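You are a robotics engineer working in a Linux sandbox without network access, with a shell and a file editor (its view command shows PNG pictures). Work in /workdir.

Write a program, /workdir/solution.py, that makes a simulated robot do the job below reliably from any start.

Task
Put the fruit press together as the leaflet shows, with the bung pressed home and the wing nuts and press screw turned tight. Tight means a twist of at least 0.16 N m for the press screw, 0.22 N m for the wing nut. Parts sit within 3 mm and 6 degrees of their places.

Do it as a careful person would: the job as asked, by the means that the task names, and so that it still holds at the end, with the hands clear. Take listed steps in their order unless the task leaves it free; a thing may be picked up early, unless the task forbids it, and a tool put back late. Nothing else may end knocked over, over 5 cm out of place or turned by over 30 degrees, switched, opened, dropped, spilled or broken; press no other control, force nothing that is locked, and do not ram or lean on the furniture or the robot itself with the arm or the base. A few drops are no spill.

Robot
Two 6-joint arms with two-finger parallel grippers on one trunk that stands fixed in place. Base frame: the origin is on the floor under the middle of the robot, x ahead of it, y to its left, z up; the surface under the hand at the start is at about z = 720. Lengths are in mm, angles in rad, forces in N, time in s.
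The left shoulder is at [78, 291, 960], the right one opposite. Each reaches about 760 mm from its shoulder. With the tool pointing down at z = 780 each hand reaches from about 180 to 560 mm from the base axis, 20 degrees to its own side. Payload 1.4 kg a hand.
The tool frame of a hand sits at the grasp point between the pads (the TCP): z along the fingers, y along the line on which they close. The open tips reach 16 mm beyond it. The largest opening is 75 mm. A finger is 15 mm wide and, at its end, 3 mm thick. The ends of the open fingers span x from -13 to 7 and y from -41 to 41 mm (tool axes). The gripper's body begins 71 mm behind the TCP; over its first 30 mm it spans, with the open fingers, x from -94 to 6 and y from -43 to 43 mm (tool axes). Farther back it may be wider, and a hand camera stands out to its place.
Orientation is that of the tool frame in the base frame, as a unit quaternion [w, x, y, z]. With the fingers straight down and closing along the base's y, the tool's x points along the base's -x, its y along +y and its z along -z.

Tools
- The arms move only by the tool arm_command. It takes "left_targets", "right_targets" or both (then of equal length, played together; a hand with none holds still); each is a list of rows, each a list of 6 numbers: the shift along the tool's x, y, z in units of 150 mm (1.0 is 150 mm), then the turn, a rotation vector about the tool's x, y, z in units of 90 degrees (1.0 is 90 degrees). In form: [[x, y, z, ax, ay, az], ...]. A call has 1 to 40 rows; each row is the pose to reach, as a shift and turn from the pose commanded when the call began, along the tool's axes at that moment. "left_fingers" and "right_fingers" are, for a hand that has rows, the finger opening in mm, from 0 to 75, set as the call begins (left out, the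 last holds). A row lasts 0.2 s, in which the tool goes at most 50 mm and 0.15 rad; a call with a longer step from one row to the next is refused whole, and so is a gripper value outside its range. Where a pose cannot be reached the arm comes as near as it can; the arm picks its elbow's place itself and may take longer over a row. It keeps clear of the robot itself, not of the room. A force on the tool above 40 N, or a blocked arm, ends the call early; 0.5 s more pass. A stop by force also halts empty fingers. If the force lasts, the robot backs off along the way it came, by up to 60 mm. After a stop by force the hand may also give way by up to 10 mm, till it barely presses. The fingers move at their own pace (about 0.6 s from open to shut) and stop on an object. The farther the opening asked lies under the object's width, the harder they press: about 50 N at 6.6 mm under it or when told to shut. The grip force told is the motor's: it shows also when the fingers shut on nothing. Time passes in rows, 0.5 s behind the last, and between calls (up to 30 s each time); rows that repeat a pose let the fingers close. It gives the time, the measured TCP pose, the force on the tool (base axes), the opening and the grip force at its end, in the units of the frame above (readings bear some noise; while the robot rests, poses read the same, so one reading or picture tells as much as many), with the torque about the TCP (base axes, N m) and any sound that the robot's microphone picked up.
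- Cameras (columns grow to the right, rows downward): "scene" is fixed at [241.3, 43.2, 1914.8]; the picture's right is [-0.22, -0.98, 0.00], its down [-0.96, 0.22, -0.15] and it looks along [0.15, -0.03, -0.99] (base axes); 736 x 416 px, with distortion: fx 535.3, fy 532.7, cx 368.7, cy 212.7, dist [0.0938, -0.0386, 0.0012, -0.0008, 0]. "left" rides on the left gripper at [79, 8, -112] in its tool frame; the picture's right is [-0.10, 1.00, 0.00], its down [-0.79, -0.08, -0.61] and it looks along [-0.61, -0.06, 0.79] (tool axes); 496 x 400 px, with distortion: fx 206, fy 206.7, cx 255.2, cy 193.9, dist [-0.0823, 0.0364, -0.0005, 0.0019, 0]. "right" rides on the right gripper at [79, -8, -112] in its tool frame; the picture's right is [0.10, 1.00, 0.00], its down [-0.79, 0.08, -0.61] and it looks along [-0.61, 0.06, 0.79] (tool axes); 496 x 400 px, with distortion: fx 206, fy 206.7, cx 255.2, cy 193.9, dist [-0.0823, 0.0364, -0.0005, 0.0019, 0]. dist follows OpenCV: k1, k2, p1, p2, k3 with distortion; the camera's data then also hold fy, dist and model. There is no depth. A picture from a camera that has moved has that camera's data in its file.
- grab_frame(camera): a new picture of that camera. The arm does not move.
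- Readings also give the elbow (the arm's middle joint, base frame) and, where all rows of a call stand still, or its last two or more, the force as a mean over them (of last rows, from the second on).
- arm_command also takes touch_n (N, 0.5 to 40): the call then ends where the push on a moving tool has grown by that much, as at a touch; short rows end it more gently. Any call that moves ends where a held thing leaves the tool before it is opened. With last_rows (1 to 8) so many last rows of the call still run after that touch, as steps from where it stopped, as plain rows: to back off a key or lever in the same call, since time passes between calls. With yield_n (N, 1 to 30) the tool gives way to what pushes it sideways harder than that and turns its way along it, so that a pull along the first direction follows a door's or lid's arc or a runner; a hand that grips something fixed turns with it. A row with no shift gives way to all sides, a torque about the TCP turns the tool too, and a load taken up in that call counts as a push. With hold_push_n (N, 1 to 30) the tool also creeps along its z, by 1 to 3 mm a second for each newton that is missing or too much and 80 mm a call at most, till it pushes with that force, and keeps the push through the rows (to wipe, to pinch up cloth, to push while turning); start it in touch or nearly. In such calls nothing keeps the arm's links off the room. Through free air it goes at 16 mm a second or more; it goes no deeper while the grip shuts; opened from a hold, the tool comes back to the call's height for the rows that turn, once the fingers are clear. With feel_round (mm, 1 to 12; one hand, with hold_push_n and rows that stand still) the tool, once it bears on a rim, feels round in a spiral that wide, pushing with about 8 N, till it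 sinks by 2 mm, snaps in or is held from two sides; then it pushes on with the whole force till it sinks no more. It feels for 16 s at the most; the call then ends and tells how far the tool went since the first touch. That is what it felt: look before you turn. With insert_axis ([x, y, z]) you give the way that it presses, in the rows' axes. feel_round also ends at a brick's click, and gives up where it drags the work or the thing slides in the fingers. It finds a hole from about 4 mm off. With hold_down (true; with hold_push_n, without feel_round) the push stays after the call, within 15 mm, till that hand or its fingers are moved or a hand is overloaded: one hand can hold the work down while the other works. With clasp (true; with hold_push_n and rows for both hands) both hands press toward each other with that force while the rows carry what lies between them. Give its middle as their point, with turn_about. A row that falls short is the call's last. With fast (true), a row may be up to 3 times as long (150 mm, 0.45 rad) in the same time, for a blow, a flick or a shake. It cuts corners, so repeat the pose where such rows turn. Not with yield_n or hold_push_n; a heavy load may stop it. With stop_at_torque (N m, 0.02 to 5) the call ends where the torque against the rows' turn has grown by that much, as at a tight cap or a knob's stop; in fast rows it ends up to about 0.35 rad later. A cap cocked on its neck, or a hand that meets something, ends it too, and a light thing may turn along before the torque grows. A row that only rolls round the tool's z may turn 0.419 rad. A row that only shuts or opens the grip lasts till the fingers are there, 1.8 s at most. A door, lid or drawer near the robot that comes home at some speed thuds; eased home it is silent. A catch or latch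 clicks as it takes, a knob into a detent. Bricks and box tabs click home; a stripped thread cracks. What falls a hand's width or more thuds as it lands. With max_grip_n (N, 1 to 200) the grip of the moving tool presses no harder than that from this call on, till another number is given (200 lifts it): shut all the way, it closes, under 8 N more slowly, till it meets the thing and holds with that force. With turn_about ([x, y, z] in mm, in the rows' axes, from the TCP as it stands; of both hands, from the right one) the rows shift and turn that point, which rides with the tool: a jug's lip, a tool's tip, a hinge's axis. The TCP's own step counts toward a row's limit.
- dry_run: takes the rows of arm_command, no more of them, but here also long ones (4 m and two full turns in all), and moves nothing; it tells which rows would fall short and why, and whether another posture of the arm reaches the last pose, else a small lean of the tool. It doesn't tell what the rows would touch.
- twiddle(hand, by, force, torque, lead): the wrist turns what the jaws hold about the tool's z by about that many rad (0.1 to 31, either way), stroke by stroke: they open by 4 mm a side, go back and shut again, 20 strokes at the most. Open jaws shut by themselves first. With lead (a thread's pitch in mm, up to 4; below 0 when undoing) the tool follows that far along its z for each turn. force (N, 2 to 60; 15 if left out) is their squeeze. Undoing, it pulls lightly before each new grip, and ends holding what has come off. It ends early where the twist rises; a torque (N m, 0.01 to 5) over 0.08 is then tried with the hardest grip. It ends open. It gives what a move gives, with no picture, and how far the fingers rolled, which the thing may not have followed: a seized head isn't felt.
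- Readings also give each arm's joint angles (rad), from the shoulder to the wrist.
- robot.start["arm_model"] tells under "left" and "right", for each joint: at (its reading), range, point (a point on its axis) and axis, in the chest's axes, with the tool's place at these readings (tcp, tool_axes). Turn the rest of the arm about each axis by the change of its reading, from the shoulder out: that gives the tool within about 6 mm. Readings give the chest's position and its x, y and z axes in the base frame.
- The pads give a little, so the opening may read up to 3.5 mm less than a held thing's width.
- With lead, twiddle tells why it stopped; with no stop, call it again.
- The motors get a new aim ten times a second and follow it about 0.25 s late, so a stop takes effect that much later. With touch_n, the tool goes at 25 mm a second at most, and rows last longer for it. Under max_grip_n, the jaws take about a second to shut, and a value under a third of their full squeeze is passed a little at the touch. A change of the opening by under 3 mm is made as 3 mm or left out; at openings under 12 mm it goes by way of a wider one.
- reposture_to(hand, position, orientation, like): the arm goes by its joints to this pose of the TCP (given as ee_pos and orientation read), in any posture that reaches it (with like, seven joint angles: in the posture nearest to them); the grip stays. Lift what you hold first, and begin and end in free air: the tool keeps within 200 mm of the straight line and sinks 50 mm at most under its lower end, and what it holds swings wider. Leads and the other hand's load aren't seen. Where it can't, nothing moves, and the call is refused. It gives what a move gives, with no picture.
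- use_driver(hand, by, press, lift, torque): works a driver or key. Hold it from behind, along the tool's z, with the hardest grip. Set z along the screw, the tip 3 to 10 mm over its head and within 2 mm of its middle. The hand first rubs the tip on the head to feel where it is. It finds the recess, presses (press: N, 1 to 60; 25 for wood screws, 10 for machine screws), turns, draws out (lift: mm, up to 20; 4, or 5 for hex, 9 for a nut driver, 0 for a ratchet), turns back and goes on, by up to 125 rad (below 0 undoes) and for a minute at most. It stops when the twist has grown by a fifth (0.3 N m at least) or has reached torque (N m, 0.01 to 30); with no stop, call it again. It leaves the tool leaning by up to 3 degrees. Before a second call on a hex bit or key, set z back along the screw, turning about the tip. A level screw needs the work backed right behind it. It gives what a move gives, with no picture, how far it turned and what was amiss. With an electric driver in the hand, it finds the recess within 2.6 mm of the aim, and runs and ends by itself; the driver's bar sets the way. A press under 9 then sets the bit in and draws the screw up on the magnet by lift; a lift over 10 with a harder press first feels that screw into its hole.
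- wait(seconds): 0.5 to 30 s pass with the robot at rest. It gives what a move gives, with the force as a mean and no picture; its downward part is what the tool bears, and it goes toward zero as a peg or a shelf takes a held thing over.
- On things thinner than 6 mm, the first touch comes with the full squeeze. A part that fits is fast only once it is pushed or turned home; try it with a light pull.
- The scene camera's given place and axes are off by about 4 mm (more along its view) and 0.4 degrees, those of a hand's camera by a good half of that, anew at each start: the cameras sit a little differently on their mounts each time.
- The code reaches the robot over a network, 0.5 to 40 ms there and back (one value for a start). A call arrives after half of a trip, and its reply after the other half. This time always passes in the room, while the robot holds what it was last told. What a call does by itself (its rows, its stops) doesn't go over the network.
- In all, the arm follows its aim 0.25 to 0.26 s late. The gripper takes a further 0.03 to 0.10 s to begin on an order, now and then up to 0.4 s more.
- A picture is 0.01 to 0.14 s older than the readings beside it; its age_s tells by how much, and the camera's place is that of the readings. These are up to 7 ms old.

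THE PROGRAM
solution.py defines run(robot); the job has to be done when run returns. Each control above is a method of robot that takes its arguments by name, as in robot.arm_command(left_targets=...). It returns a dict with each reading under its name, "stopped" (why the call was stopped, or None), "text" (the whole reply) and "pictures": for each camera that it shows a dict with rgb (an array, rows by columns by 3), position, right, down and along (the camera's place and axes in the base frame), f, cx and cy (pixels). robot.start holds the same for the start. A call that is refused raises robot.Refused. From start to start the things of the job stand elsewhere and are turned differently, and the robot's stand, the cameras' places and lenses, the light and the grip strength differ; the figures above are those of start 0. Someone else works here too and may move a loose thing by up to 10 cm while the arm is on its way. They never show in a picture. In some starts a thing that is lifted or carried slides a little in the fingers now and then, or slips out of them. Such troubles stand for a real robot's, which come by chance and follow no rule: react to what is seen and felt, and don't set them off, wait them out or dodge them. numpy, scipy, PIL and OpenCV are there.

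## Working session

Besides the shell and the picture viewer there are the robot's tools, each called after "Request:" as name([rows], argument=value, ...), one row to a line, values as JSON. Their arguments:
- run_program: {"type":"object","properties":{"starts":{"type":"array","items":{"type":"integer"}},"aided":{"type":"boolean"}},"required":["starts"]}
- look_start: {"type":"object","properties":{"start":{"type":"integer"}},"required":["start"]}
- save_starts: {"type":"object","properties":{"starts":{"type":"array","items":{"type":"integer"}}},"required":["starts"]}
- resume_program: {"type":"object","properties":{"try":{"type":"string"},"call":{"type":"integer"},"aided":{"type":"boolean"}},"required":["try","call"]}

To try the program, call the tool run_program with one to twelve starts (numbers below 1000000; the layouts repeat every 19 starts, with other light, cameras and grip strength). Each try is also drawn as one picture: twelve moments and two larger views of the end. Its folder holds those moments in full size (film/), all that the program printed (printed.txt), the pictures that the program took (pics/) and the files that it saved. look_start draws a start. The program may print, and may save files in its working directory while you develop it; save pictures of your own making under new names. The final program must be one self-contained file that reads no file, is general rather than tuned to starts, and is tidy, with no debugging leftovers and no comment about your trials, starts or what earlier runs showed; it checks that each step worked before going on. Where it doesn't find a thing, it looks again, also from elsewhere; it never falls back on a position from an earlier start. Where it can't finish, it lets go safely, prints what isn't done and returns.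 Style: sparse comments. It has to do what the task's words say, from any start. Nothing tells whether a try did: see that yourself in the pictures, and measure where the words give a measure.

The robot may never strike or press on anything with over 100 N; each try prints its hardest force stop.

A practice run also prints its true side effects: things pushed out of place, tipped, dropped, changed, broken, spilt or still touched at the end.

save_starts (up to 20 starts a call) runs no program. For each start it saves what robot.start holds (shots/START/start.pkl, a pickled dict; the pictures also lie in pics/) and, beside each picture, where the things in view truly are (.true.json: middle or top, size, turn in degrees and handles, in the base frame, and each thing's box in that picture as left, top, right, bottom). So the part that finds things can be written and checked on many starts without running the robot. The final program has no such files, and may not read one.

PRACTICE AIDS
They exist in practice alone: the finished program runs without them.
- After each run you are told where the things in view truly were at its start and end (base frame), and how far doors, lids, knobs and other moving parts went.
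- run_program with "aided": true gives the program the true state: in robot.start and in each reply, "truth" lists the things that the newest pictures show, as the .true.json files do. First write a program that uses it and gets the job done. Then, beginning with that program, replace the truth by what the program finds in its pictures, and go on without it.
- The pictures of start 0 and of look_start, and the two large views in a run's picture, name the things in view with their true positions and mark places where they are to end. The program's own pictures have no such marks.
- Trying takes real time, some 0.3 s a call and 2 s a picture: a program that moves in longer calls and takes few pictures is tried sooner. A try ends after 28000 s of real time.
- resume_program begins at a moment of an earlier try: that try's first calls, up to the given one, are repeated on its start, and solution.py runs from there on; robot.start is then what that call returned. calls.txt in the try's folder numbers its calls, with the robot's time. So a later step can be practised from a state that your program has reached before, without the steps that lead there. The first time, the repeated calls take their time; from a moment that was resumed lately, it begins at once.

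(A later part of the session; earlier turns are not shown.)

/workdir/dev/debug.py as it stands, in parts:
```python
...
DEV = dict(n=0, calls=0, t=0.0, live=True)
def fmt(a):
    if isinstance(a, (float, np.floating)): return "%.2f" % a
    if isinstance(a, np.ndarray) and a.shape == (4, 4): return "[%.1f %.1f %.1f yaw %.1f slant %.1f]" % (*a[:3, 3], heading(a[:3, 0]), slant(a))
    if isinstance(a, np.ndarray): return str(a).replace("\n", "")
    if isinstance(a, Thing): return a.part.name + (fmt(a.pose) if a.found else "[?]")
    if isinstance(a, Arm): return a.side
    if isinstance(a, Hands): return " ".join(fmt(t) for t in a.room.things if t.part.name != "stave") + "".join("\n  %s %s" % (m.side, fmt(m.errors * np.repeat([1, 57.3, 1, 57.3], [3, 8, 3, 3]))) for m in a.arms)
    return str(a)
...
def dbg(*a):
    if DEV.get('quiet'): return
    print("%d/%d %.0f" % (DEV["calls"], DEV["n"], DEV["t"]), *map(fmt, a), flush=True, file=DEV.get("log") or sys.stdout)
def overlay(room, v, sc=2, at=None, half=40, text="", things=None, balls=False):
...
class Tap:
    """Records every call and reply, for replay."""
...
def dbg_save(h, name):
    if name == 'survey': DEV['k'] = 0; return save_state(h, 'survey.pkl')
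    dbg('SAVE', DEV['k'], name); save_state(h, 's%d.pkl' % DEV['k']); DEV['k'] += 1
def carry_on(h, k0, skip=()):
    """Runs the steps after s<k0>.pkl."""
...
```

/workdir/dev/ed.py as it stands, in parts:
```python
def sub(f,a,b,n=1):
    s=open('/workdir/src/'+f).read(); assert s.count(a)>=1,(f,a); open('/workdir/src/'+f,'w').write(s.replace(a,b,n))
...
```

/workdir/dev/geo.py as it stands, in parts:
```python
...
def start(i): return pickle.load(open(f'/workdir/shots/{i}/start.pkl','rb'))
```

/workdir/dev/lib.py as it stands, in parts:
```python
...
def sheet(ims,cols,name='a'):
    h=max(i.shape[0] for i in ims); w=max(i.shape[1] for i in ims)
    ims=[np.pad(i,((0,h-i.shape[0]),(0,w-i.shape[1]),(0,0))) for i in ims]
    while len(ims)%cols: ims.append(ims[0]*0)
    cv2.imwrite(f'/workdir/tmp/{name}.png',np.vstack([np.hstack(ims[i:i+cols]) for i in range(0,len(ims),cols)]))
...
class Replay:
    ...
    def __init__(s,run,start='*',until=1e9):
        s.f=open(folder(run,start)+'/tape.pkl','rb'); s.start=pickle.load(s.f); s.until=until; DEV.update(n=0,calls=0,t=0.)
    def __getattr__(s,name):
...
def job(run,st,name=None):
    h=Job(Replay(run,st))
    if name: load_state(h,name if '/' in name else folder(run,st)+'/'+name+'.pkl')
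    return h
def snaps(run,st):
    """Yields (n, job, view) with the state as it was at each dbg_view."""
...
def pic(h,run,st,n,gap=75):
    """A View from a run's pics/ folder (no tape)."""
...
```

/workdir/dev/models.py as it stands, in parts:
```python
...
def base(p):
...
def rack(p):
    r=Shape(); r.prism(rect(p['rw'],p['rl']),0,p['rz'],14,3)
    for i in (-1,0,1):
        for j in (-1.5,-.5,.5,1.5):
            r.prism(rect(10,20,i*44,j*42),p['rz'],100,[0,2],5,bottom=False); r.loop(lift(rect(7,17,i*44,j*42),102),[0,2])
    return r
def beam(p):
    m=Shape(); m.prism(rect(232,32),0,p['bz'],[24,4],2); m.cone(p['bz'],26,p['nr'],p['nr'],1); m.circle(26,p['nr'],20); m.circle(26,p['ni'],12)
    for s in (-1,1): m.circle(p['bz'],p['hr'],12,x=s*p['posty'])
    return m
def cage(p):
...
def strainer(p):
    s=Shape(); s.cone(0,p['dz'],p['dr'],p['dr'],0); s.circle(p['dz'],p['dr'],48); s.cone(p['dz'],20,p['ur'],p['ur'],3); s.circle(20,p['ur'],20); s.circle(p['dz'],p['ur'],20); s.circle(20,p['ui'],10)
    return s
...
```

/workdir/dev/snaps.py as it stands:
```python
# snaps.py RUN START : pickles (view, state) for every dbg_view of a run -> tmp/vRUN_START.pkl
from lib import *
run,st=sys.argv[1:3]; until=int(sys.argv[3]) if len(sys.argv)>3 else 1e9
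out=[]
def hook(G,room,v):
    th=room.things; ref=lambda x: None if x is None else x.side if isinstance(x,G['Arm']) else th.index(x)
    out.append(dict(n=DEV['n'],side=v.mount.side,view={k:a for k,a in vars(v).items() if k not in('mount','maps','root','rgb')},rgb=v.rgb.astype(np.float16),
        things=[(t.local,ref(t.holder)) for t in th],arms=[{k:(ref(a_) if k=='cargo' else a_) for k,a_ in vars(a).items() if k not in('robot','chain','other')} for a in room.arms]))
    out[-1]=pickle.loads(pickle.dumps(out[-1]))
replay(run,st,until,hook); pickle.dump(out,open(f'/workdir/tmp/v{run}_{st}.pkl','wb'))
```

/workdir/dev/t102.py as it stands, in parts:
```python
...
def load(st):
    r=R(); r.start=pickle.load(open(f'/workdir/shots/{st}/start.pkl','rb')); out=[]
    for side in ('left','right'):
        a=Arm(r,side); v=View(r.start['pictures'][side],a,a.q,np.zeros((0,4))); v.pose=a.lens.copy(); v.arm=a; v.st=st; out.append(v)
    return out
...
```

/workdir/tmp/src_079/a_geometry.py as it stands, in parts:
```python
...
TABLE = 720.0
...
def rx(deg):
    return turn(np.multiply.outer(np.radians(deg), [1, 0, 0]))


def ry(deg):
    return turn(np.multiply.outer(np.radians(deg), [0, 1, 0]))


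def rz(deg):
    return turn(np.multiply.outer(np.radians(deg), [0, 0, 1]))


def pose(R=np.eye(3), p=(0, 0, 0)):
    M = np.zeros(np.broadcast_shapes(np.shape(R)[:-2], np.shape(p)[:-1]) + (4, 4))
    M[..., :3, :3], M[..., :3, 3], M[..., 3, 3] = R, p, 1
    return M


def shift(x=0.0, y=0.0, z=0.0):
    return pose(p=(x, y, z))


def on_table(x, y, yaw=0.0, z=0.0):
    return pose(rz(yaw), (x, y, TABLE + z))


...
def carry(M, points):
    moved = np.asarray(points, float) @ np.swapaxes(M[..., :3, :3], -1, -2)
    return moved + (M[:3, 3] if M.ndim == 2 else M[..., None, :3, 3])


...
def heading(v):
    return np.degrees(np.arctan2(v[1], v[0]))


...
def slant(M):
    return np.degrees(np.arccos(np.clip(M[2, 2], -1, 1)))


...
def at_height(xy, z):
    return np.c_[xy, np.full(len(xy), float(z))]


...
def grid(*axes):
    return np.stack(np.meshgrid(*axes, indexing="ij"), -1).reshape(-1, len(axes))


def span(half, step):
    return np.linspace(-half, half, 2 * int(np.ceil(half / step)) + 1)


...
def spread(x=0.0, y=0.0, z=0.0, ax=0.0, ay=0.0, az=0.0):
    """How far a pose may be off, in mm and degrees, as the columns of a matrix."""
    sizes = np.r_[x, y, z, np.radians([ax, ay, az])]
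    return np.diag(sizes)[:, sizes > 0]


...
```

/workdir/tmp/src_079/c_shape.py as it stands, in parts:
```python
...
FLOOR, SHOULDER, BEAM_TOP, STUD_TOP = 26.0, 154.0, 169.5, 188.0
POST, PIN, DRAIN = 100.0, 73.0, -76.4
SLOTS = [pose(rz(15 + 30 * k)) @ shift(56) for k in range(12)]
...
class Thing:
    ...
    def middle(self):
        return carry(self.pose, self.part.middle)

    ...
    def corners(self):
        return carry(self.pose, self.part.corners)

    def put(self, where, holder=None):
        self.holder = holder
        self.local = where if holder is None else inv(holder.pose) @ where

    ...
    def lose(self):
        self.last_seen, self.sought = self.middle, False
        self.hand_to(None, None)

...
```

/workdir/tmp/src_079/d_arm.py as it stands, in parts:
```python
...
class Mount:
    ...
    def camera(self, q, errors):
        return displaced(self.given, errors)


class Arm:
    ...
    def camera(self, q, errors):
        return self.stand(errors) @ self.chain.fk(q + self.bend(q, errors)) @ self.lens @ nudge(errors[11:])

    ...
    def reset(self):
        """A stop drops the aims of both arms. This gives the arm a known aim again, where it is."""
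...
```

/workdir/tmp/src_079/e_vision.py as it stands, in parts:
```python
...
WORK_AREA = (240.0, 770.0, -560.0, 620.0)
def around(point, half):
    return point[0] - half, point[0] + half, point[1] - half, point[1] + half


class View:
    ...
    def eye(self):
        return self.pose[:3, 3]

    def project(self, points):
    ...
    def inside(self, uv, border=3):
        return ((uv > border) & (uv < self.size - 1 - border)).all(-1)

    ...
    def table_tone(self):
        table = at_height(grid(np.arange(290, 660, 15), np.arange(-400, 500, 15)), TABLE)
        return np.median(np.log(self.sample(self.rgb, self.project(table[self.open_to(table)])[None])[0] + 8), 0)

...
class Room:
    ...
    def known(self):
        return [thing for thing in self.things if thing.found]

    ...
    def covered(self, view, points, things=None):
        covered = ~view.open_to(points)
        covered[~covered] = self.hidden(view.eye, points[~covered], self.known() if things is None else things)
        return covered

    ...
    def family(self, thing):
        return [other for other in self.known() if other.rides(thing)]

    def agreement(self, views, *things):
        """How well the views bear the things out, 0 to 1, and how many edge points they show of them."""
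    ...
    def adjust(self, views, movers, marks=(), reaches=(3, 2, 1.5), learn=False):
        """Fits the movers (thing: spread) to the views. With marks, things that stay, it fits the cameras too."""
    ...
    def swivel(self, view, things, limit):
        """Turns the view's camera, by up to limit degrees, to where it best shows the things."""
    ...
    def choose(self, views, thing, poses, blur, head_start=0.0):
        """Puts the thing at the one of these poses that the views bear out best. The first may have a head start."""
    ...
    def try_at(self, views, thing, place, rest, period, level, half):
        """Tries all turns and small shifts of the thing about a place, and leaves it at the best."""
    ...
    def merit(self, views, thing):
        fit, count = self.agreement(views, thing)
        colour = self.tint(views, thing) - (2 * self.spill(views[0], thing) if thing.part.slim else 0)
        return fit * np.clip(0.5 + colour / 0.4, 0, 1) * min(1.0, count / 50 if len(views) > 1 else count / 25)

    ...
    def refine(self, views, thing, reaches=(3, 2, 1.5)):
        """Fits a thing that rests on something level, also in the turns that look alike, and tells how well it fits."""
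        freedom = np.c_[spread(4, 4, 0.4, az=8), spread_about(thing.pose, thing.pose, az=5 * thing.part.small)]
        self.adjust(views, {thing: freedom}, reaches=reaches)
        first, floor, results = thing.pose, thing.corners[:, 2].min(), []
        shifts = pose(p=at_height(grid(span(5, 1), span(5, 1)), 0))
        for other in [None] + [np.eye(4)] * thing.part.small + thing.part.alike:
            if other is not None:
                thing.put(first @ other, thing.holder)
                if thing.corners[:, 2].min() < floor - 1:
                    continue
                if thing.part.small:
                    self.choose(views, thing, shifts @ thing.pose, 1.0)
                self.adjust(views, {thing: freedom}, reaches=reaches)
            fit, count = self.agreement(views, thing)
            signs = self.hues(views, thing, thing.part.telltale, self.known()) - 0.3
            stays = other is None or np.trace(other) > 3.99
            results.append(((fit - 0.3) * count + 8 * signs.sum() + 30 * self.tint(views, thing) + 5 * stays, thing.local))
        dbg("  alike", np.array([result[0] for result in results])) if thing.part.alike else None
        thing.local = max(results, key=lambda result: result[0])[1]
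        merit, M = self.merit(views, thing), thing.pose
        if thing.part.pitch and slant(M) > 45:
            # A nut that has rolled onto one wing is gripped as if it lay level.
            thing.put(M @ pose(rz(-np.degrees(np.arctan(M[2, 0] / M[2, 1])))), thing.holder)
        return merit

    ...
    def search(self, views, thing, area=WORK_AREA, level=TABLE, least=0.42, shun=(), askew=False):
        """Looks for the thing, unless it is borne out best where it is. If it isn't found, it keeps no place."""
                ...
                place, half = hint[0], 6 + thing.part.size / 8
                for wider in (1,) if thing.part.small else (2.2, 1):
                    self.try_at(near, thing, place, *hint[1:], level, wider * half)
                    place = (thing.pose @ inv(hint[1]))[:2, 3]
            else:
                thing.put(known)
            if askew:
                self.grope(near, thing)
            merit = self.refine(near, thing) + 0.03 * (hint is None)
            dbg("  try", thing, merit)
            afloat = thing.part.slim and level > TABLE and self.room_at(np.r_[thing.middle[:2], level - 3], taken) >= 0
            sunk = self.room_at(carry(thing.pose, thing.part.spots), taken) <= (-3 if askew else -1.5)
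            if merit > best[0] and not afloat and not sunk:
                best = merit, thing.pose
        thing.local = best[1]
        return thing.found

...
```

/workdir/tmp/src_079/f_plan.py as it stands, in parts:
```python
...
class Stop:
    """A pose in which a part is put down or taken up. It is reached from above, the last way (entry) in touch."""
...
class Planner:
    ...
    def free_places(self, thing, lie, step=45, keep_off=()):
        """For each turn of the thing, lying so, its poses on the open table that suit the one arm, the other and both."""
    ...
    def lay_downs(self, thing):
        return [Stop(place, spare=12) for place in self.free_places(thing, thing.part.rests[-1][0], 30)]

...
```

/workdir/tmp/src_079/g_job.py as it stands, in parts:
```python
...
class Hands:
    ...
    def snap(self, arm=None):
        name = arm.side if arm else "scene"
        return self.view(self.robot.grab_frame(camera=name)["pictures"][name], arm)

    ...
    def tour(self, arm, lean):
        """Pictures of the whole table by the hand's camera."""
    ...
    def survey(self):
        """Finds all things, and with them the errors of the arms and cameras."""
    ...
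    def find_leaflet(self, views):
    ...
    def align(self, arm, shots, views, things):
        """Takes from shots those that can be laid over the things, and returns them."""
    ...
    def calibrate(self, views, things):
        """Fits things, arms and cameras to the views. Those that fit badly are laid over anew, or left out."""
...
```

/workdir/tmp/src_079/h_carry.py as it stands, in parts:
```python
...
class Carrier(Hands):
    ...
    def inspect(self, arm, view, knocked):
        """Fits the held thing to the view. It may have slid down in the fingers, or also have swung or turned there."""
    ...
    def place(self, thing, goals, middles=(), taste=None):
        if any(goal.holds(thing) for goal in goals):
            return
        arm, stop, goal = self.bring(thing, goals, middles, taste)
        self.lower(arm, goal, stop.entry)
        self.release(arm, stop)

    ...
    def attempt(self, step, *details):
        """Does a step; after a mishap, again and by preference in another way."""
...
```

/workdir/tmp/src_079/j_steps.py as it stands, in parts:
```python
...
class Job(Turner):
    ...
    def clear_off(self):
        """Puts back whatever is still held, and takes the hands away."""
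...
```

```bash
cd /workdir/dev && cat > t132.py <<'E'
from lib import *
h=job(67,54,'s18'); room=h.room; a=h.left; DEV['log']=io.StringIO()
a.errors=a.errors*0
print(fmt(h.base), fmt(h.beam),[fmt(n) for n in h.nuts])
for n in h.nuts: n.local=None
h.base.put(on_table(495,10,heading(h.base.pose[:3,0])))
N=[683,686,688,691,693,696,698,701,703,705,707,709,713,715,718,720,723,725,728,730]
vs=[]
for n in N:
    v=pic(h,79,92,n,20 if n in(688,693,698,709,715,720,725) else 54)
    marks=room.family(h.base)
    room.swivel(v,marks,8); room.adjust([v],{},marks,reaches=(5,4,3,2)); vs.append(v)
    print(n,np.round(room.agreement([v],*marks),2),np.round(v.eye))
good=[v for v in vs if room.agreement([v],*marks)[0]>.45]
room.adjust(good,{},marks,reaches=(3,2,1.5),learn=True)
for v in vs:
    v.pose=v.camera(a.errors); room.swivel(v,marks,2); room.adjust([v],{},marks,reaches=(3,2,1.5))
print([round(room.agreement([v],*marks)[0],2) for v in vs])
nut=h.nuts[0]
for v in vs:
    nut.local=None
    room.search([v],nut,(330,460,80,260),TABLE,0.2)
    print(v.n,fmt(nut),nut.found and round(room.merit([v],nut),2))
pickle.dump([(v.n,v.pose) for v in vs],open('../tmp/p92.pkl','wb'))
E
python3 t132.py
```

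```text
base[494.8 10.1 720.2 yaw -0.0 slant 0.0] cross beam[494.8 10.1 874.2 yaw 90.0 slant 0.0] ['wing nut[397.2 302.0 720.1 yaw 17.4 slant 0.0]', 'wing nut[366.6 175.3 720.0 yaw 4.7 slant 0.0]']
683 [  0.59 877.  ] [273. 148. 936.]
686 [  0.59 831.  ] [262. 160. 912.]
688 [  0.66 465.  ] [343. 235. 961.]
691 [  0.57 628.  ] [266. 120. 911.]
693 [  0.6 301. ] [333. 223. 958.]
696 [  0.62 769.  ] [271. 121. 922.]
698 [  0.59 310.  ] [333. 223. 961.]
701 [  0.6 840. ] [273. 130. 933.]
703 [  0.65 464.  ] [291.  82. 919.]
705 [  0.62 648.  ] [289. 199. 943.]
707 [  0.63 664.  ] [275. 106. 921.]
709 [  0.6 310. ] [334. 223. 960.]
713 [  0.61 780.  ] [270. 124. 922.]
715 [  0.59 305.  ] [334. 223. 960.]
718 [  0.59 828.  ] [273. 128. 932.]
720 [  0.55 303.  ] [334. 225. 958.]
723 [  0.6 841. ] [273. 131. 933.]
725 [  0.58 299.  ] [333. 225. 959.]
728 [  0.6 783. ] [278. 167. 944.]
730 [  0.66 553.  ] [284.  93. 921.]
[np.float64(0.6), np.float64(0.58), np.float64(0.67), np.float64(0.59), np.float64(0.59), np.float64(0.63), np.float64(0.59), np.float64(0.6), np.float64(0.66), np.float64(0.63), np.float64(0.62), np.float64(0.59), np.float64(0.61), np.float64(0.6), np.float64(0.6), np.float64(0.57), np.float64(0.62), np.float64(0.56), np.float64(0.6), np.float64(0.67)]
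683 wing nut[402.1 153.6 720.0 yaw 61.9 slant 0.0] 0.37
686 wing nut[406.9 153.2 733.5 yaw -94.4 slant 125.0] 0.38
688 wing nut[397.8 150.8 720.0 yaw 101.2 slant 0.0] 0.56
691 wing nut[406.2 157.1 733.5 yaw -73.7 slant 125.0] 0.4
693 wing nut[399.1 151.3 720.0 yaw 104.8 slant 0.0] 0.51
696 wing nut[406.3 156.5 733.4 yaw -74.3 slant 125.0] 0.36
698 wing nut[398.2 150.8 720.0 yaw 101.4 slant 0.0] 0.47
701 wing nut[409.3 155.3 733.4 yaw -85.7 slant 125.0] 0.37
703 wing nut[402.0 157.3 720.0 yaw 72.6 slant 0.0] 0.37
705 wing nut[400.3 152.1 720.0 yaw 114.2 slant 0.0] 0.36
707 wing nut[409.9 155.1 733.5 yaw -85.0 slant 125.0] 0.41
709 wing nut[399.2 151.5 720.0 yaw 106.1 slant 0.0] 0.54
713 wing nut[406.1 156.9 733.5 yaw -72.6 slant 125.0] 0.33
715 wing nut[398.9 151.0 720.0 yaw 104.3 slant 0.0] 0.49
718 wing nut[409.8 155.0 733.5 yaw -85.3 slant 125.0] 0.44
720 wing nut[398.9 150.8 720.0 yaw 104.5 slant 0.0] 0.55
723 wing nut[409.6 155.1 733.5 yaw -83.6 slant 125.0] 0.39
725 wing nut[398.5 151.1 720.0 yaw 86.0 slant 0.0] 0.54
728 wing nut[400.9 153.4 720.0 yaw 65.3 slant 0.0] 0.39
730 wing nut[410.0 155.3 733.5 yaw -85.3 slant 125.0] 0.38
```

```bash
cd /workdir/dev && cat > t133.py <<'E'
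from lib import *
h=job(67,54,'s18'); room=h.room; a=h.left; DEV['log']=io.StringIO()
for n in h.nuts: n.local=None
h.base.put(on_table(495,10,heading(h.base.pose[:3,0])))
vs=[]
for n,P in pickle.load(open('../tmp/p92.pkl','rb')):
    v=pic(h,79,92,n,20 if n in(688,693,698,709,715,720,725) else 54); v.pose=P; vs.append(v)
nut=h.nuts[0]; use=[v for v in vs if v.n in (683,688,691,703,705,709,728)]
res=[]
for sl in (0,125,140,160,180):
  for yaw in (90,-90):
    R=rx(sl); c=nut.part.corners@R.T; lo,hi=c.min(0),c.max(0)
    rest=pose(R,-np.r_[(lo+hi)[:2]/2,lo[2]])
    nut.local=None; room.try_at(use,nut,np.array([403,154.]),rest,360,TABLE,10)
    if yaw<0: nut.put(on_table(*nut.middle[:2],heading(nut.pose[:3,0])+180)@rest); room.choose(use,nut,pose(p=at_height(grid(span(8,1),span(8,1)),0))@nut.pose,1.)
    room.adjust(use,{nut:spread(3,3,3,8,8,8)},reaches=(3,2,1.5,1.5))
    print(sl,fmt(nut),'low',round(nut.corners[:,2].min(),1),np.round(room.agreement(use,nut),2)); res.append((room.agreement(use,nut)[0],nut.pose))
nut.put(max(res,key=lambda r:r[0])[1])
sheet([overlay(room,v,6,at=nut.middle,half=26,text=v.n,things=[nut]) for v in use],4)
E
python3 t133.py
```

```text
0 wing nut[400.7 152.6 719.9 yaw -60.5 slant 1.0] low 719.7 [  0.26 590.  ]
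0 wing nut[401.3 153.3 720.2 yaw 118.5 slant 2.4] low 719.9 [  0.29 603.  ]
125 wing nut[408.2 154.0 733.6 yaw -89.7 slant 124.8] low 720.0 [  0.27 589.  ]
125 wing nut[398.9 153.9 735.4 yaw 89.0 slant 128.5] low 720.7 [  0.24 554.  ]
140 wing nut[397.5 154.0 738.0 yaw 124.9 slant 143.2] low 719.5 [  0.34 538.  ]
140 wing nut[398.2 157.1 737.3 yaw -55.4 slant 139.5] low 720.0 [  0.23 559.  ]
160 wing nut[396.2 153.9 740.0 yaw 97.8 slant 164.4] low 719.2 [  0.46 552.  ]
160 wing nut[398.8 154.4 740.0 yaw -81.0 slant 164.6] low 719.0 [  0.37 549.  ]
180 wing nut[396.3 153.9 740.5 yaw 96.0 slant 180.0] low 719.5 [  0.7 550. ]
180 wing nut[396.3 153.9 740.5 yaw -84.1 slant 180.0] low 719.5 [  0.7 550. ]
```

View /workdir/tmp/a.png

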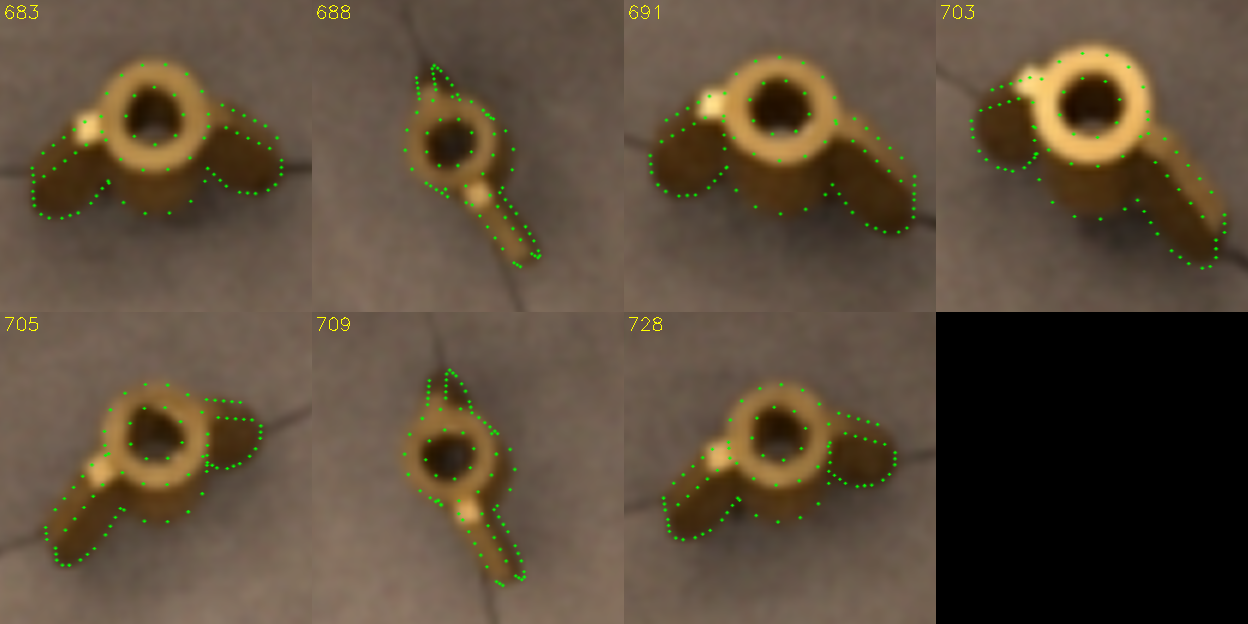

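```bash
cd /workdir/dev && ls ../runs/079_start92/pics | grep png | tail -75 | head -52 | tr '\n' ' '; cat > t134.py <<'E'
from lib import *
fs=sorted(glob.glob('/workdir/runs/079_start92/pics/*.png'))[-56:-26]
ims=[]
for f in fs:
    im=cv2.imread(f)[::-1,::-1].copy()[100:400,90:410]; cv2.putText(im,os.path.basename(f)[:-4],(5,20),0,.7,(0,255,255),2); ims.append(im)
sheet(ims,6)
E
python3 t134.py
```

```text
436_right.png 444_right.png 446_right.png 457_right.png 460_right.png 462_right.png 471_right.png 474_right.png 486_right.png 489_right.png 491_right.png 496_right.png 498_right.png 508_right.png 511_right.png 513_right.png 519_right.png 521_right.png 530_right.png 533_right.png 535_right.png 540_right.png 542_right.png 549_right.png 552_right.png 554_right.png 561_right.png 563_right.png 575_right.png 579_left.png 581_left.png 586_left.png 589_left.png 599_left.png 602_left.png 605_right.png 607_right.png 609_right.png 617_right.png 625_right.png 626_left.png 627_scene.png 629_right.png 631_right.png 635_left.png 637_left.png 650_left.png 651_right.png 652_scene.png 654_left.png 656_left.png 658_left.png 
```

View /workdir/tmp/a.png

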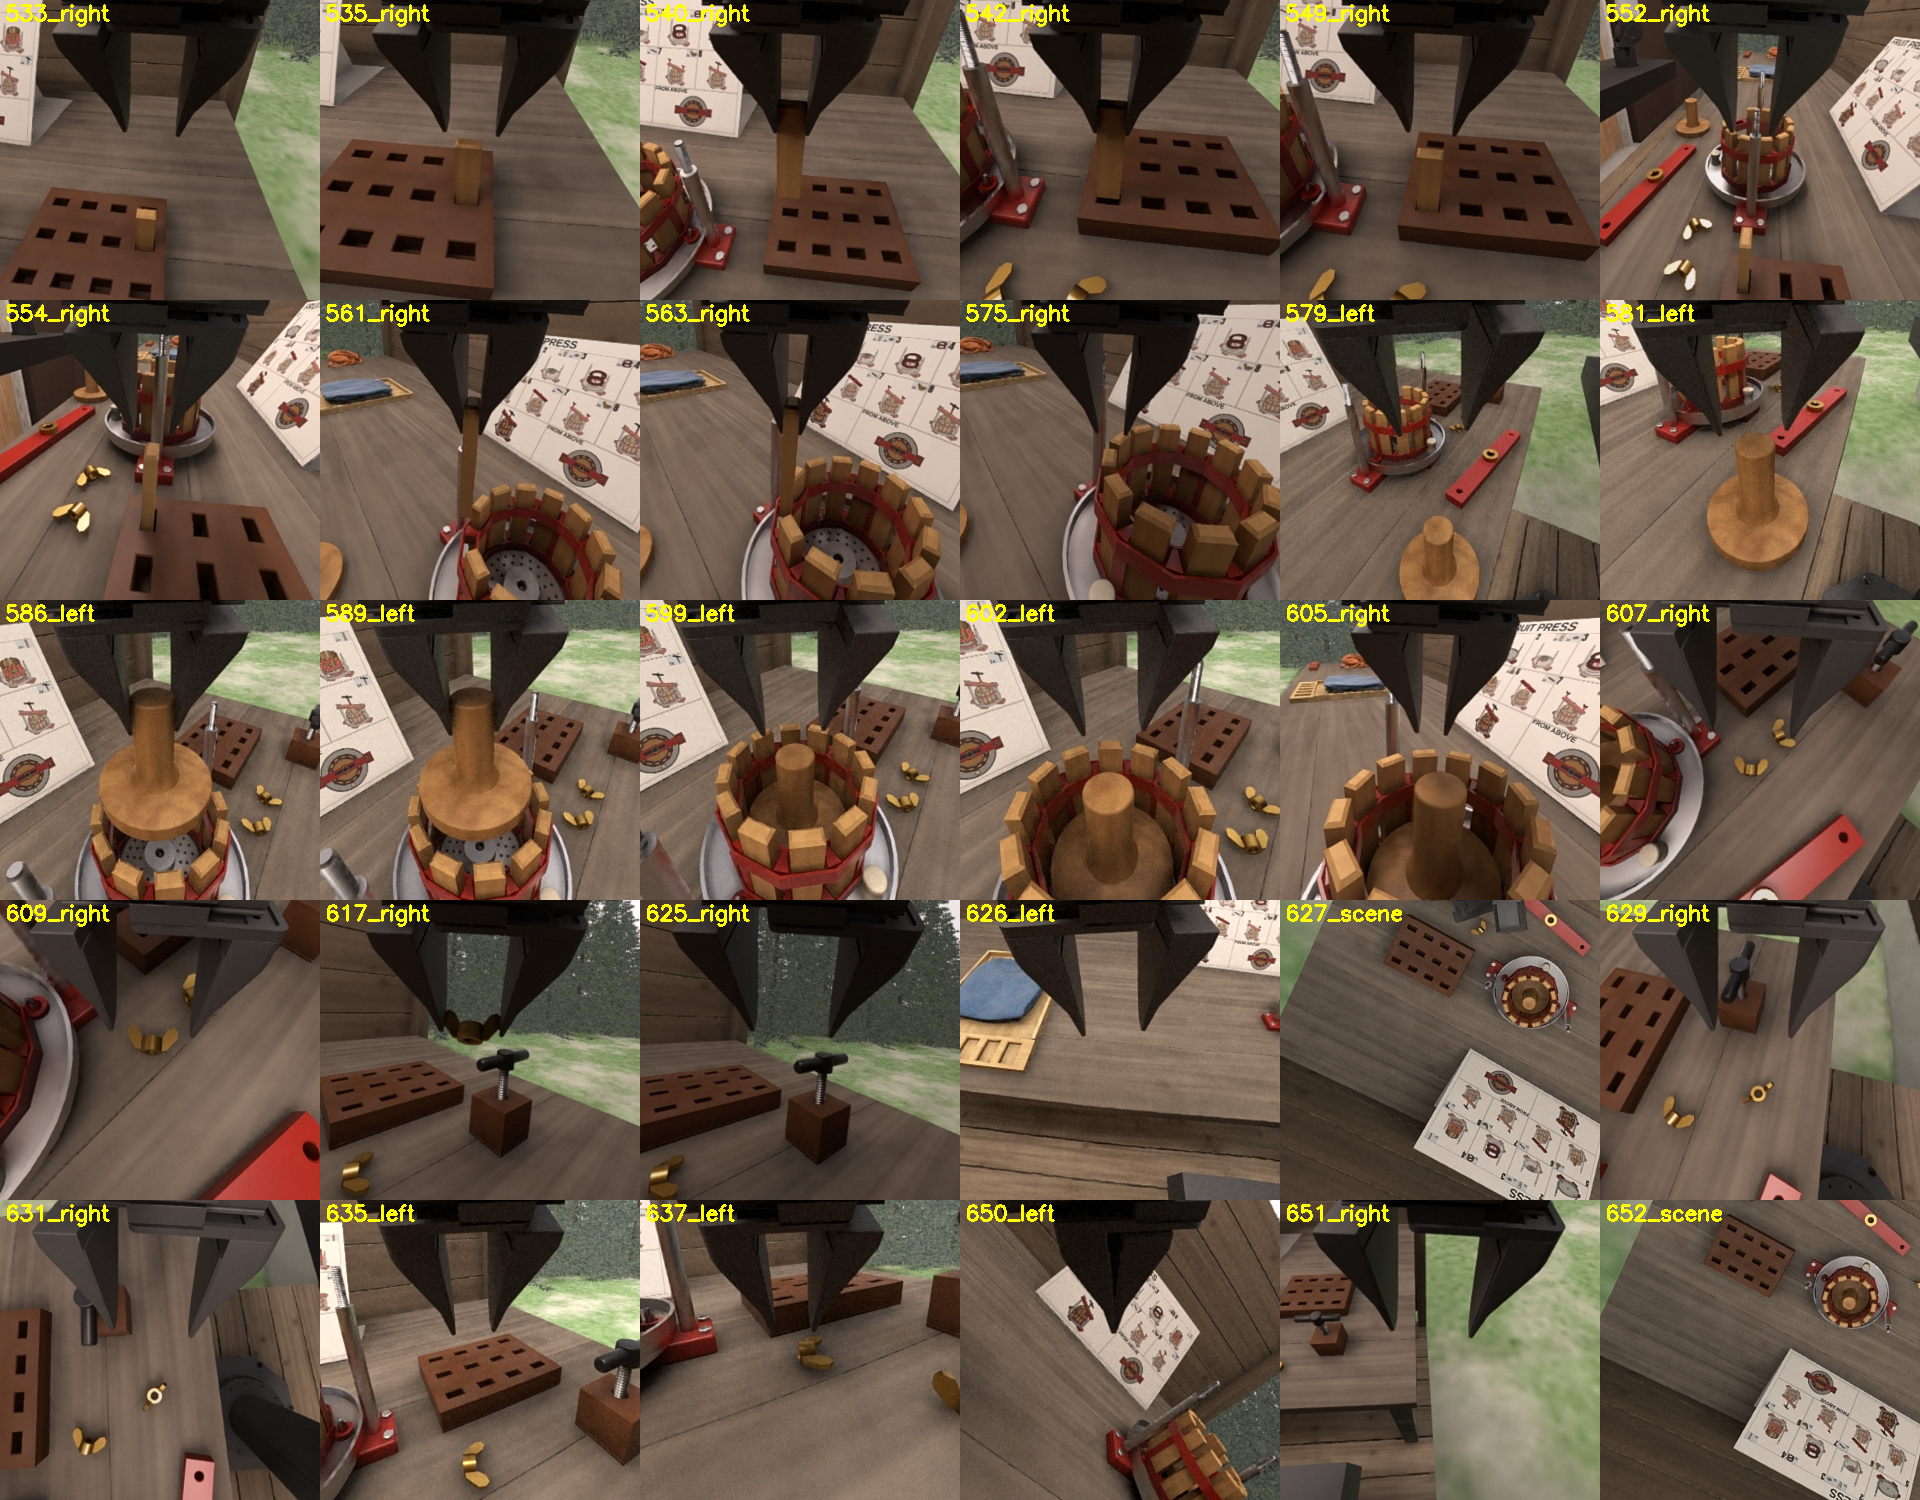

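```bash
cd /workdir; ls runs/*/tape.pkl | tr '\n' ' ' | sed 's/runs\///g; s/\/tape.pkl//g'; echo; ls tmp/v*.pkl | tr '\n' ' '; cat dev/snaps.py; grep -n "def make_bung" -A16 src/c_shape.py; grep -n "rests\|\.rest(" src/*.py; nproc; df -h /workdir | tail -1; sed -n 586,604p runs/079_start92/calls.txt
```

```text
011_start10 011_start2 011_start7 011_start8 012_start2 013_start8 014_start2 015_start2 016_start2 017_start2 018_start2 018_start7 019_start12 019_start2 020_start3 020_start6 020_start9 021_start2 022_start0 022_start1 022_start3 022_start4 022_start5 022_start6 023_start10 023_start11 023_start13 023_start7 023_start8 023_start9 024_start14 024_start15 024_start16 025_start15 026_start15 027_start15 028_start15 029_start15 030_start15 031_start15 032_start15 033_start15 034_start15 035_start15 036_start15 037_start15 038_start15 039_start15 054_start13 055_start20 055_start21 055_start22 055_start24 055_start25 055_start27 056_start19 056_start23 056_start26 056_start28 056_start29 056_start30 058_start31 058_start32 058_start33 058_start34 058_start35 058_start38 060_start33 061_start10 061_start3 061_start5 061_start8 064_start36 065_start39 065_start40 065_start41 065_start42 065_start43 065_start44 066_start45 066_start46 066_start47 066_start48 066_start49 066_start50 067_start51 067_start52 067_start53 067_start54 067_start55 067_start56 068_start56 068_start57 068_start58 068_start59 068_start60 068_start61 069_start62 069_start63 069_start64 069_start65 069_start66 069_start67 070_start68 070_start69 070_start70 070_start71 070_start72 070_start73 074_start80 076_start80 077_start1 077_start2 077_start3 077_start6 078_start1 078_start10 078_start13 078_start7 
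tmp/v17.pkl tmp/v45_12.pkl tmp/v58_31.pkl tmp/v58_32.pkl tmp/v58_33.pkl tmp/v58_34.pkl tmp/v58_35.pkl tmp/v58_38.pkl tmp/v6.pkl tmp/v66_50.pkl tmp/v69_62.pkl tmp/v69_63.pkl tmp/v69_64.pkl tmp/v69_65.pkl tmp/v69_66.pkl tmp/v70_68.pkl tmp/v70_69.pkl tmp/v70_70.pkl tmp/v70_71.pkl tmp/v70_72.pkl tmp/v78_10.pkl tmp/v78_7.pkl # snaps.py RUN START : pickles (view, state) for every dbg_view of a run -> tmp/vRUN_START.pkl
from lib import *
run,st=sys.argv[1:3]; until=int(sys.argv[3]) if len(sys.argv)>3 else 1e9
out=[]
def hook(G,room,v):
    th=room.things; ref=lambda x: None if x is None else x.side if isinstance(x,G['Arm']) else th.index(x)
    out.append(dict(n=DEV['n'],side=v.mount.side,view={k:a for k,a in vars(v).items() if k not in('mount','maps','root','rgb')},rgb=v.rgb.astype(np.float16),
        things=[(t.local,ref(t.holder)) for t in th],arms=[{k:(ref(a_) if k=='cargo' else a_) for k,a_ in vars(a).items() if k not in('robot','chain','other')} for a in room.arms]))
    out[-1]=pickle.loads(pickle.dumps(out[-1]))
replay(run,st,until,hook); pickle.dump(out,open(f'/workdir/tmp/v{run}_{st}.pkl','wb'))
262:def make_bung():
263-    bung = Part("bung", "cream", 0, 12)
264-    profile = ((0, 4.8), (1.5, 6.1), (7.2, 6.1), (7.3, 9), (11, 9), (14.7, 7.2), (21.6, 7.2), (25.4, 9), (31.6, 9))
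265-    for ((z0, r0), (z1, r1)), n in zip(zip(profile, profile[1:]), (0, 3, 0, 2, 2, 3, 2, 3)):
266-        bung.cone(z0, z1, r0, r1, n)
267-    for z, r, n in ((0, 4.8, 10), (7.2, 9, 14), (31.6, 8.6, 14)):
268-        bung.circle(z, r, n)
269-    bung.drum(6.1, 0, 7.2)
270-    bung.drum(9, 7.2, 31.6)
271-    bung.hold((0, 0, 27.5), AROUND, 18)
272-    bung.rests, bung.alike = [], [pose(rx(180), z * UP) for z in (31.6, 38.8)]
273-    bung.rest(ry(90), 360, 11)
274-    return bung.finish()
275-
276-
277-def make_nut():
278-    nut = Part("wing nut", "brass", 180, 12)
src/c_shape.py:14:        self.rests = [(np.eye(4), period, face)]
src/c_shape.py:73:        self.rests.append((pose(R, -np.r_[(low + high)[:2] / 2, low[2]]), period, face))
src/c_shape.py:201:    stave.rest(ry(90), 180, 9)
src/c_shape.py:202:    stave.rest(rx(90), 180, 15)
src/c_shape.py:272:    bung.rests, bung.alike = [], [pose(rx(180), z * UP) for z in (31.6, 38.8)]
src/c_shape.py:273:    bung.rest(ry(90), 360, 11)
src/c_shape.py:292:    nut.rest(rx(125), 360, 9)
src/c_shape.py:293:    nut.rest(rx(90), 360, 10)
src/c_shape.py:308:    screw.frame, screw.rests = np.eye(4), []
src/c_shape.py:309:    screw.rest(rx(86), 360, 12)
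src/e_vision.py:319:        for rest, period, faces in thing.part.rests:
src/e_vision.py:389:        """Fits a thing that rests on something level, also in the turns that look alike, and tells how well it fits."""
src/e_vision.py:442:        for hint in [None] * (known is not None) + hints[:3 + 2 * len(thing.part.rests)]:
src/e_vision.py:443:            if best[0] > 0.62 and (len(thing.part.rests) == 1 or np.linalg.norm(hint[0] - best[1][:2, 3]) > 25):
src/f_plan.py:211:        return [Stop(place, spare=12) for place in self.free_places(thing, thing.part.rests[-1][0], 30)]
src/h_carry.py:20:        elif whole and thing.part.small and len(thing.part.rests) > 1:
2
/dev/vda        252G   24G   58G  30% /
586 942.0 s grab_frame
587 943.8 s arm_command
588 944.9 s arm_command
589 946.4 s arm_command
590 947.5 s arm_command
591 948.6 s arm_command
592 949.6 s arm_command
593 952.3 s arm_command
594 957.3 s arm_command
595 958.3 s wait
596 959.0 s reposture_to
597 960.0 s wait
598 960.7 s reposture_to
599 960.9 s grab_frame
600 962.1 s grab_frame
601 963.2 s grab_frame
602 967.9 s arm_command
603 967.9 s grab_frame
604 974.9 s arm_command
```

```bash
cd /workdir/dev && PYTHONPATH=. python3 - <<'E'
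from ed import *
import inspect
print(inspect.getsource(sub))
E
cd /workdir && python3 - <<'E'
import re
p='src/c_shape.py'; s=open(p).read()
s=s.replace("    nut.rest(rx(125), 360, 9)\n","    nut.rest(rx(180), 180, 18)\n    nut.rest(rx(125), 360, 9)\n"); open(p,'w').write(s)
p='src/e_vision.py'; s=open(p).read()
s=s.replace("if thing.part.pitch and slant(M) > 45:","if thing.part.pitch and 45 < slant(M) < 150:"); open(p,'w').write(s)
E
cd dev; cat > t135.py <<'E'
from lib import *
DEV['log']=io.StringIO()
out=[]
for run,st in [tuple(map(int,a.split('_'))) for a in sys.argv[1:]]:
  for n,h,v in snaps(run,st):
    room=h.room
    if v.mount.side=='scene': continue
    for nut in h.nuts:
        if not nut.found or nut.holder is not None: continue
        d=np.linalg.norm(v.eye-nut.middle)
        if d>330 or not v.inside(v.project(nut.corners),12).all() or room.covered(v,carry(nut.pose,nut.part.spots),[t for t in room.known() if t is not nut]).mean()>.3: continue
        if slant(nut.pose)>10 and np.random.rand()>.15: continue
        keep=nut.local; R=nut.part.rests; area=around(nut.middle,40); ms=[]
        for rests in ([R[0],R[2],R[3]],[R[1]]):
            nut.part.rests=rests; nut.local=keep if len(rests)>1 else None
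            f=room.search([v],nut,area,TABLE,0.1); ms.append((room.merit([v],nut),slant(nut.pose)) if f else (0,-1))
        nut.part.rests=R; nut.local=keep
        print(run,st,n,'d %.0f'%d,'state %.0f'%slant(keep),'old %.2f %.0f'%ms[0],'flip %.2f'%ms[1][0],'diff %.2f'%(ms[1][0]-ms[0][0]),flush=True)
E
(timeout 500 python3 t135.py 69_62 69_63 69_64 69_65 69_66 > ../tmp/o1.txt &  timeout 500 python3 t135.py 70_68 70_69 70_70 70_71 70_72 > ../tmp/o2.txt; wait); cat ../tmp/o1.txt ../tmp/o2.txt | wc -l;  cat ../tmp/o1.txt ../tmp/o2.txt | sort -k14 -g | tail -15; sed -i 's/^for v in vs:$/for v in vs:/' t132.py; python3 t132.py | tail -20
```

```text
def sub(f,a,b,n=1):
    s=open('/workdir/src/'+f).read(); assert s.count(a)>=1,(f,a); open('/workdir/src/'+f,'w').write(s.replace(a,b,n))

126
69 65 161 d 288 state 0 old 0.60 0 flip 0.60 diff 0.00
69 65 162 d 174 state 0 old 0.65 0 flip 0.66 diff 0.00
70 70 142 d 164 state 0 old 0.00 -1 flip 0.00 diff 0.00
70 71 170 d 165 state 0 old 0.00 -1 flip 0.00 diff 0.00
70 68 149 d 263 state 0 old 0.54 0 flip 0.55 diff 0.01
69 63 134 d 281 state 0 old 0.62 0 flip 0.63 diff 0.02
69 64 110 d 273 state 0 old 0.48 0 flip 0.50 diff 0.02
69 66 137 d 273 state 0 old 0.52 0 flip 0.53 diff 0.02
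70 69 140 d 284 state 0 old 0.47 0 flip 0.49 diff 0.02
69 64 105 d 286 state 0 old 0.47 0 flip 0.50 diff 0.03
70 71 129 d 288 state 0 old 0.60 0 flip 0.63 diff 0.03
69 66 137 d 273 state 0 old 0.47 0 flip 0.51 diff 0.04
69 62 136 d 271 state 0 old 0.56 0 flip 0.61 diff 0.05
70 70 126 d 271 state 0 old 0.51 0 flip 0.57 diff 0.06
70 72 162 d 282 state 0 old 0.57 0 flip 0.65 diff 0.08
683 wing nut[396.1 154.1 741.0 yaw 95.7 slant 180.0] 0.74
686 wing nut[395.9 154.3 741.0 yaw 95.9 slant 180.0] 0.78
688 wing nut[396.0 154.1 741.0 yaw 96.0 slant 180.0] 0.67
691 wing nut[395.8 153.7 741.0 yaw 95.9 slant 180.0] 0.72
693 wing nut[396.4 153.9 741.0 yaw 95.7 slant 180.0] 0.66
696 wing nut[395.7 153.6 741.0 yaw 95.7 slant 180.0] 0.76
698 wing nut[396.4 154.2 741.0 yaw 95.8 slant 180.0] 0.62
701 wing nut[395.9 153.9 741.0 yaw 95.5 slant 180.0] 0.67
703 wing nut[396.8 153.8 741.0 yaw 95.5 slant 180.0] 0.71
705 wing nut[395.8 154.1 741.0 yaw 95.7 slant 180.0] 0.72
707 wing nut[396.2 153.8 741.1 yaw 95.4 slant 180.0] 0.72
709 wing nut[396.5 154.1 741.0 yaw 95.9 slant 180.0] 0.64
713 wing nut[395.9 153.7 741.0 yaw 95.5 slant 180.0] 0.77
715 wing nut[398.9 151.0 720.0 yaw 104.3 slant 0.0] 0.49
718 wing nut[396.1 153.8 741.0 yaw 95.4 slant 180.0] 0.69
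720 wing nut[396.3 154.0 741.0 yaw 95.7 slant 180.0] 0.65
723 wing nut[395.9 153.9 741.1 yaw 95.5 slant 180.0] 0.73
725 wing nut[396.2 154.0 741.0 yaw 95.5 slant 180.0] 0.66
728 wing nut[395.9 154.0 741.0 yaw 95.9 slant 180.0] 0.77
730 wing nut[396.5 153.7 741.0 yaw 95.5 slant 180.0] 0.72
```

```bash
cd /workdir && PYTHONPATH=dev python3 - <<'E'
from ed import *
sub('e_vision.py',"""            merit = self.refine(near, thing) + 0.03 * (hint is None)
""","""            merit = self.refine(near, thing) + (0.03 if hint is None else -0.09 * upended(hint[1]))
""")
sub('e_vision.py',"if thing.part.pitch and 45 < slant(M) < 150:","if thing.part.pitch and slant(M) > 45 and not upended(M):")
sub('c_shape.py',"    bung.rest(ry(90), 360, 11)\n","    bung.rest(rx(180), 0, (12, 24))\n    bung.rest(ry(90), 360, 11)\n")
sub('h_carry.py',"elif whole and thing.part.small and len(thing.part.rests) > 1:","elif whole and thing in self.nuts:")
E
grep -n "def slant" -A14 src/a_geometry.py; sed -n 1,20p src/c_shape.py; grep -n "def make_screw" -A18 src/c_shape.py | tail -5
```

```text
91:def slant(M):
92-    return np.degrees(np.arccos(np.clip(M[2, 2], -1, 1)))
93-
94-
95-def levelled(M):
96-    """M turned by the least that sets one of its axes upright."""
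97-    axis = M[:3, np.abs(M[2, :3]).argmax()]
98-    axis = axis * np.sign(axis[2])
99-    return pose(turn(np.arccos(min(axis[2], 1)) * unit(np.cross(axis, UP)))) @ M
100-
101-
102-def pointing(yaw, tilt):
103-    """Fingers down, then leaned by tilt towards the heading yaw; they close level."""
104-    return rz(yaw) @ ry(-tilt) @ np.diag([-1.0, 1.0, -1.0])
105-


# ---------------------------------------------------------------- the parts

class Part:
    """A part's edges for the cameras, its solids that hide things, its bulk and its holds."""

    def __init__(self, name, colour, period, face, weight=0.0):
        self.name, self.colour, self.weight = name, colour, weight
        self.points, self.tangents, self.cones, self.solids = [], [], [], []
        self.bulk, self.holds, self.pinches, self.twists, self.pitch = [], [], [], [], 0.0
        self.alike, self.telltale = [], np.zeros((0, 3))
        self.rocks = self.skews = False
        self.rests = [(np.eye(4), period, face)]
        self.frame = np.eye(4)

    def line(self, a, b, n):
        a, b = carry(self.frame, [a, b])
        self.points.append(a + np.outer(spaced(n), b - a))
        self.tangents.append(np.tile(unit(b - a), (n, 1)))
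313-
314-
315-class Thing:
316-    """A part in the room. It may ride on another thing or in a hand."""
317-
```

```bash
cd /workdir && PYTHONPATH=dev python3 - <<'E'
from ed import *
sub('a_geometry.py','''def levelled(M):''','''def upended(M):
    return bool(slant(M) > 170)


def levelled(M):''')
E
cat > exp/e18.py <<'E'

def resumed(robot):
    t = Tap(robot)
    t.start = pickle.load(open('/workdir/shots/92/start.pkl', 'rb'))
    t.f.seek(0); t.f.truncate(); pickle.dump(t.start, t.f)
    h = Job(t); room = h.room
    for a in h.arms: a.reset()
    b = h.base; b.put(on_table(495, 10)); h.rack.put(on_table(540, -245))
    h.strainer.put(b.pose @ shift(z=FLOOR), b); h.cage.put(b.pose @ pose(rz(90), (0, 0, FLOOR)), b)
    for s, slot in zip(h.staves, SLOTS): s.put(h.cage.pose @ slot, h.cage)
    h.ram.put(b.pose @ shift(z=FLOOR + 20), b); h.beam.put(b.pose @ pose(rz(90), (0, 0, SHOULDER)), b); h.bung.put(b.pose @ shift(DRAIN, 0, FLOOR - 7.2), b)
    views = [h.snap()]; h.scene.tone = views[0].table_tone(); things = [b, h.rack]
    room.swivel(views[0], room.known(), 1.5); room.adjust(views, {}, room.known(), learn=True)
    shots = {arm: h.tour(arm, 0) for arm in h.arms}
    for _ in range(2):
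        for arm in h.arms: views += h.align(arm, shots[arm], views, things)
    room.area = WORK_AREA[:2] + around(b.middle, 510)[2:]
    h.find_leaflet(views); room.search(views, h.block); h.calibrate(views, things + [h.block])
    for nut in h.nuts: room.search(views, nut, least=0.33)
    dbg('SURVEY', h)
    carry_on(h, 18)

def on_end(robot):
    h = Job(Tap(robot)); h.survey(); dbg_save(h, 'survey')
    def stand(lie):
        h.place(h.bung, [Stop(p) for p in h.planner.free_places(h.bung, lie, 120)], h.planner.lay_downs(h.bung))
        h.bung.lose()
    lie = pose(rx(180)) if h.base.middle[1] > 30 else np.eye(4)
    h.attempt(stand, lie); dbg('STOOD', slant(lie))
    h.attempt(h.fit_bung); print('bung done'); h.clear_off()

def run(robot): (on_end if robot.start['time'] < 1 else resumed)(robot)
E
./build.sh e18; grep -n "def reset" -A16 src/d_arm.py
```

```text
2952 solution.py
186:    def reset(self):
187-        """A stop drops the aims of both arms. This gives the arm a known aim again, where it is."""
188-        self.note(self.robot.wait(seconds=0.5))
189-        self.aim, self.way = self.motors.copy(), np.zeros(6)
190-        here = self.chain.fk(self.aim)
191-        with contextlib.suppress(self.robot.Refused):
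192-            self.note(self.robot.reposture_to(
193-                hand=self.side, position=here[:3, 3].tolist(), like=np.insert(self.aim, 2, 0).tolist(),
194-                orientation=np.roll(Rotation.from_matrix(here[:3, :3]).as_quat(), 1).tolist()))
195-
196-    def strain(self, path, point, force):
197-        """By how much the joints' aims must lead for a point of the tool to bear on something."""
198-        levers = self.chain.jacobian(path, carry(self.chain.fk(path), [point])[:, 0])
199-        return (1e-3 * np.asarray(force)[..., None] * levers[:, :3]).sum(1) / STIFFNESS
200-
201-    def follow(self, path, push=None, free=True, rest=1, **options):
202-        """Goes through joint poses, one a row, leading the joints by their friction, the load and the push."""
```

Request:
save_starts(starts=[92])

```text
shots/92: start.pkl, pics/000_scene.true.json, pics/000_right.true.json, pics/000_left.true.json
```

Request:
resume_program(try="079_start92", call=678)

```text
start 92: the program ran to its end; ended at 2261 s after 722 calls; force stops 0; side effects: none; picture: runs/081_start92/film.png
truly, at the start (base frame, mm): strainer disc middle [304.0, 403.0, 730.0], turned 155.0 degrees; basket cage middle [501.0, 292.0, 756.0], turned -28.0 degrees; stave middle [496.0, -182.0, 773.0], turned 0.0 degrees; stave middle [496.0, -224.0, 773.0], turned 0.0 degrees; stave middle [496.0, -266.0, 773.0], turned 0.0 degrees; stave middle [496.0, -308.0, 773.0], turned 0.0 degrees; stave middle [540.0, -182.0, 773.0], turned 0.0 degrees; stave middle [540.0, -224.0, 773.0], turned 0.0 degrees; stave middle [540.0, -266.0, 773.0], turned 0.0 degrees; stave middle [540.0, -308.0, 773.0], turned 0.0 degrees; stave middle [584.0, -182.0, 773.0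], turned 0.0 degrees; stave middle [584.0, -224.0, 773.0], turned 0.0 degrees; stave middle [584.0, -266.0, 773.0], turned 0.0 degrees; stave middle [584.0, -308.0, 773.0], turned 0.0 degrees; press ram middle [315.0, 173.0, 764.0], turned 160.0 degrees; cross beam middle [318.0, -34.0, 733.0], turned 78.0 degrees
truly, at the end (base frame, mm): strainer disc middle [495.0, 11.0, 756.0], turned 153.0 degrees; basket cage middle [495.0, 10.0, 782.0], turned -90.0 degrees; stave middle [509.0, 64.0, 795.0], turned -105.0 degrees; stave middle [480.0, -44.0, 795.0], turned -107.0 degrees; stave middle [441.0, 25.0, 795.0], turned -15.0 degrees; stave middle [481.0, 64.0, 795.0], turned -75.0 degrees; stave middle [549.0, -5.0, 795.0], turned -15.0 degrees; stave middle [509.0, -44.0, 795.0], turned -75.0 degrees; stave middle [534.0, -30.0, 795.0], turned -46.0 degrees; stave middle [455.0, 49.0, 795.0], turned -46.0 degrees; stave middle [534.0, 49.0, 795.0], turned 45.0 degrees; stave middle [455.0, -30.0, 795.0], turned 45.0 degrees; stave middle [549.0, 24.0, 795.0], turned 15.0 degrees; stave middle [441.0, -5.0, 795.0], turned 15.0 degrees; press ram middle [495.0, 10.0, 810.0], turned 168.0 degrees; cross beam middle [495.0, 10.0, 887.0], turned 90.0 degrees
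done
```

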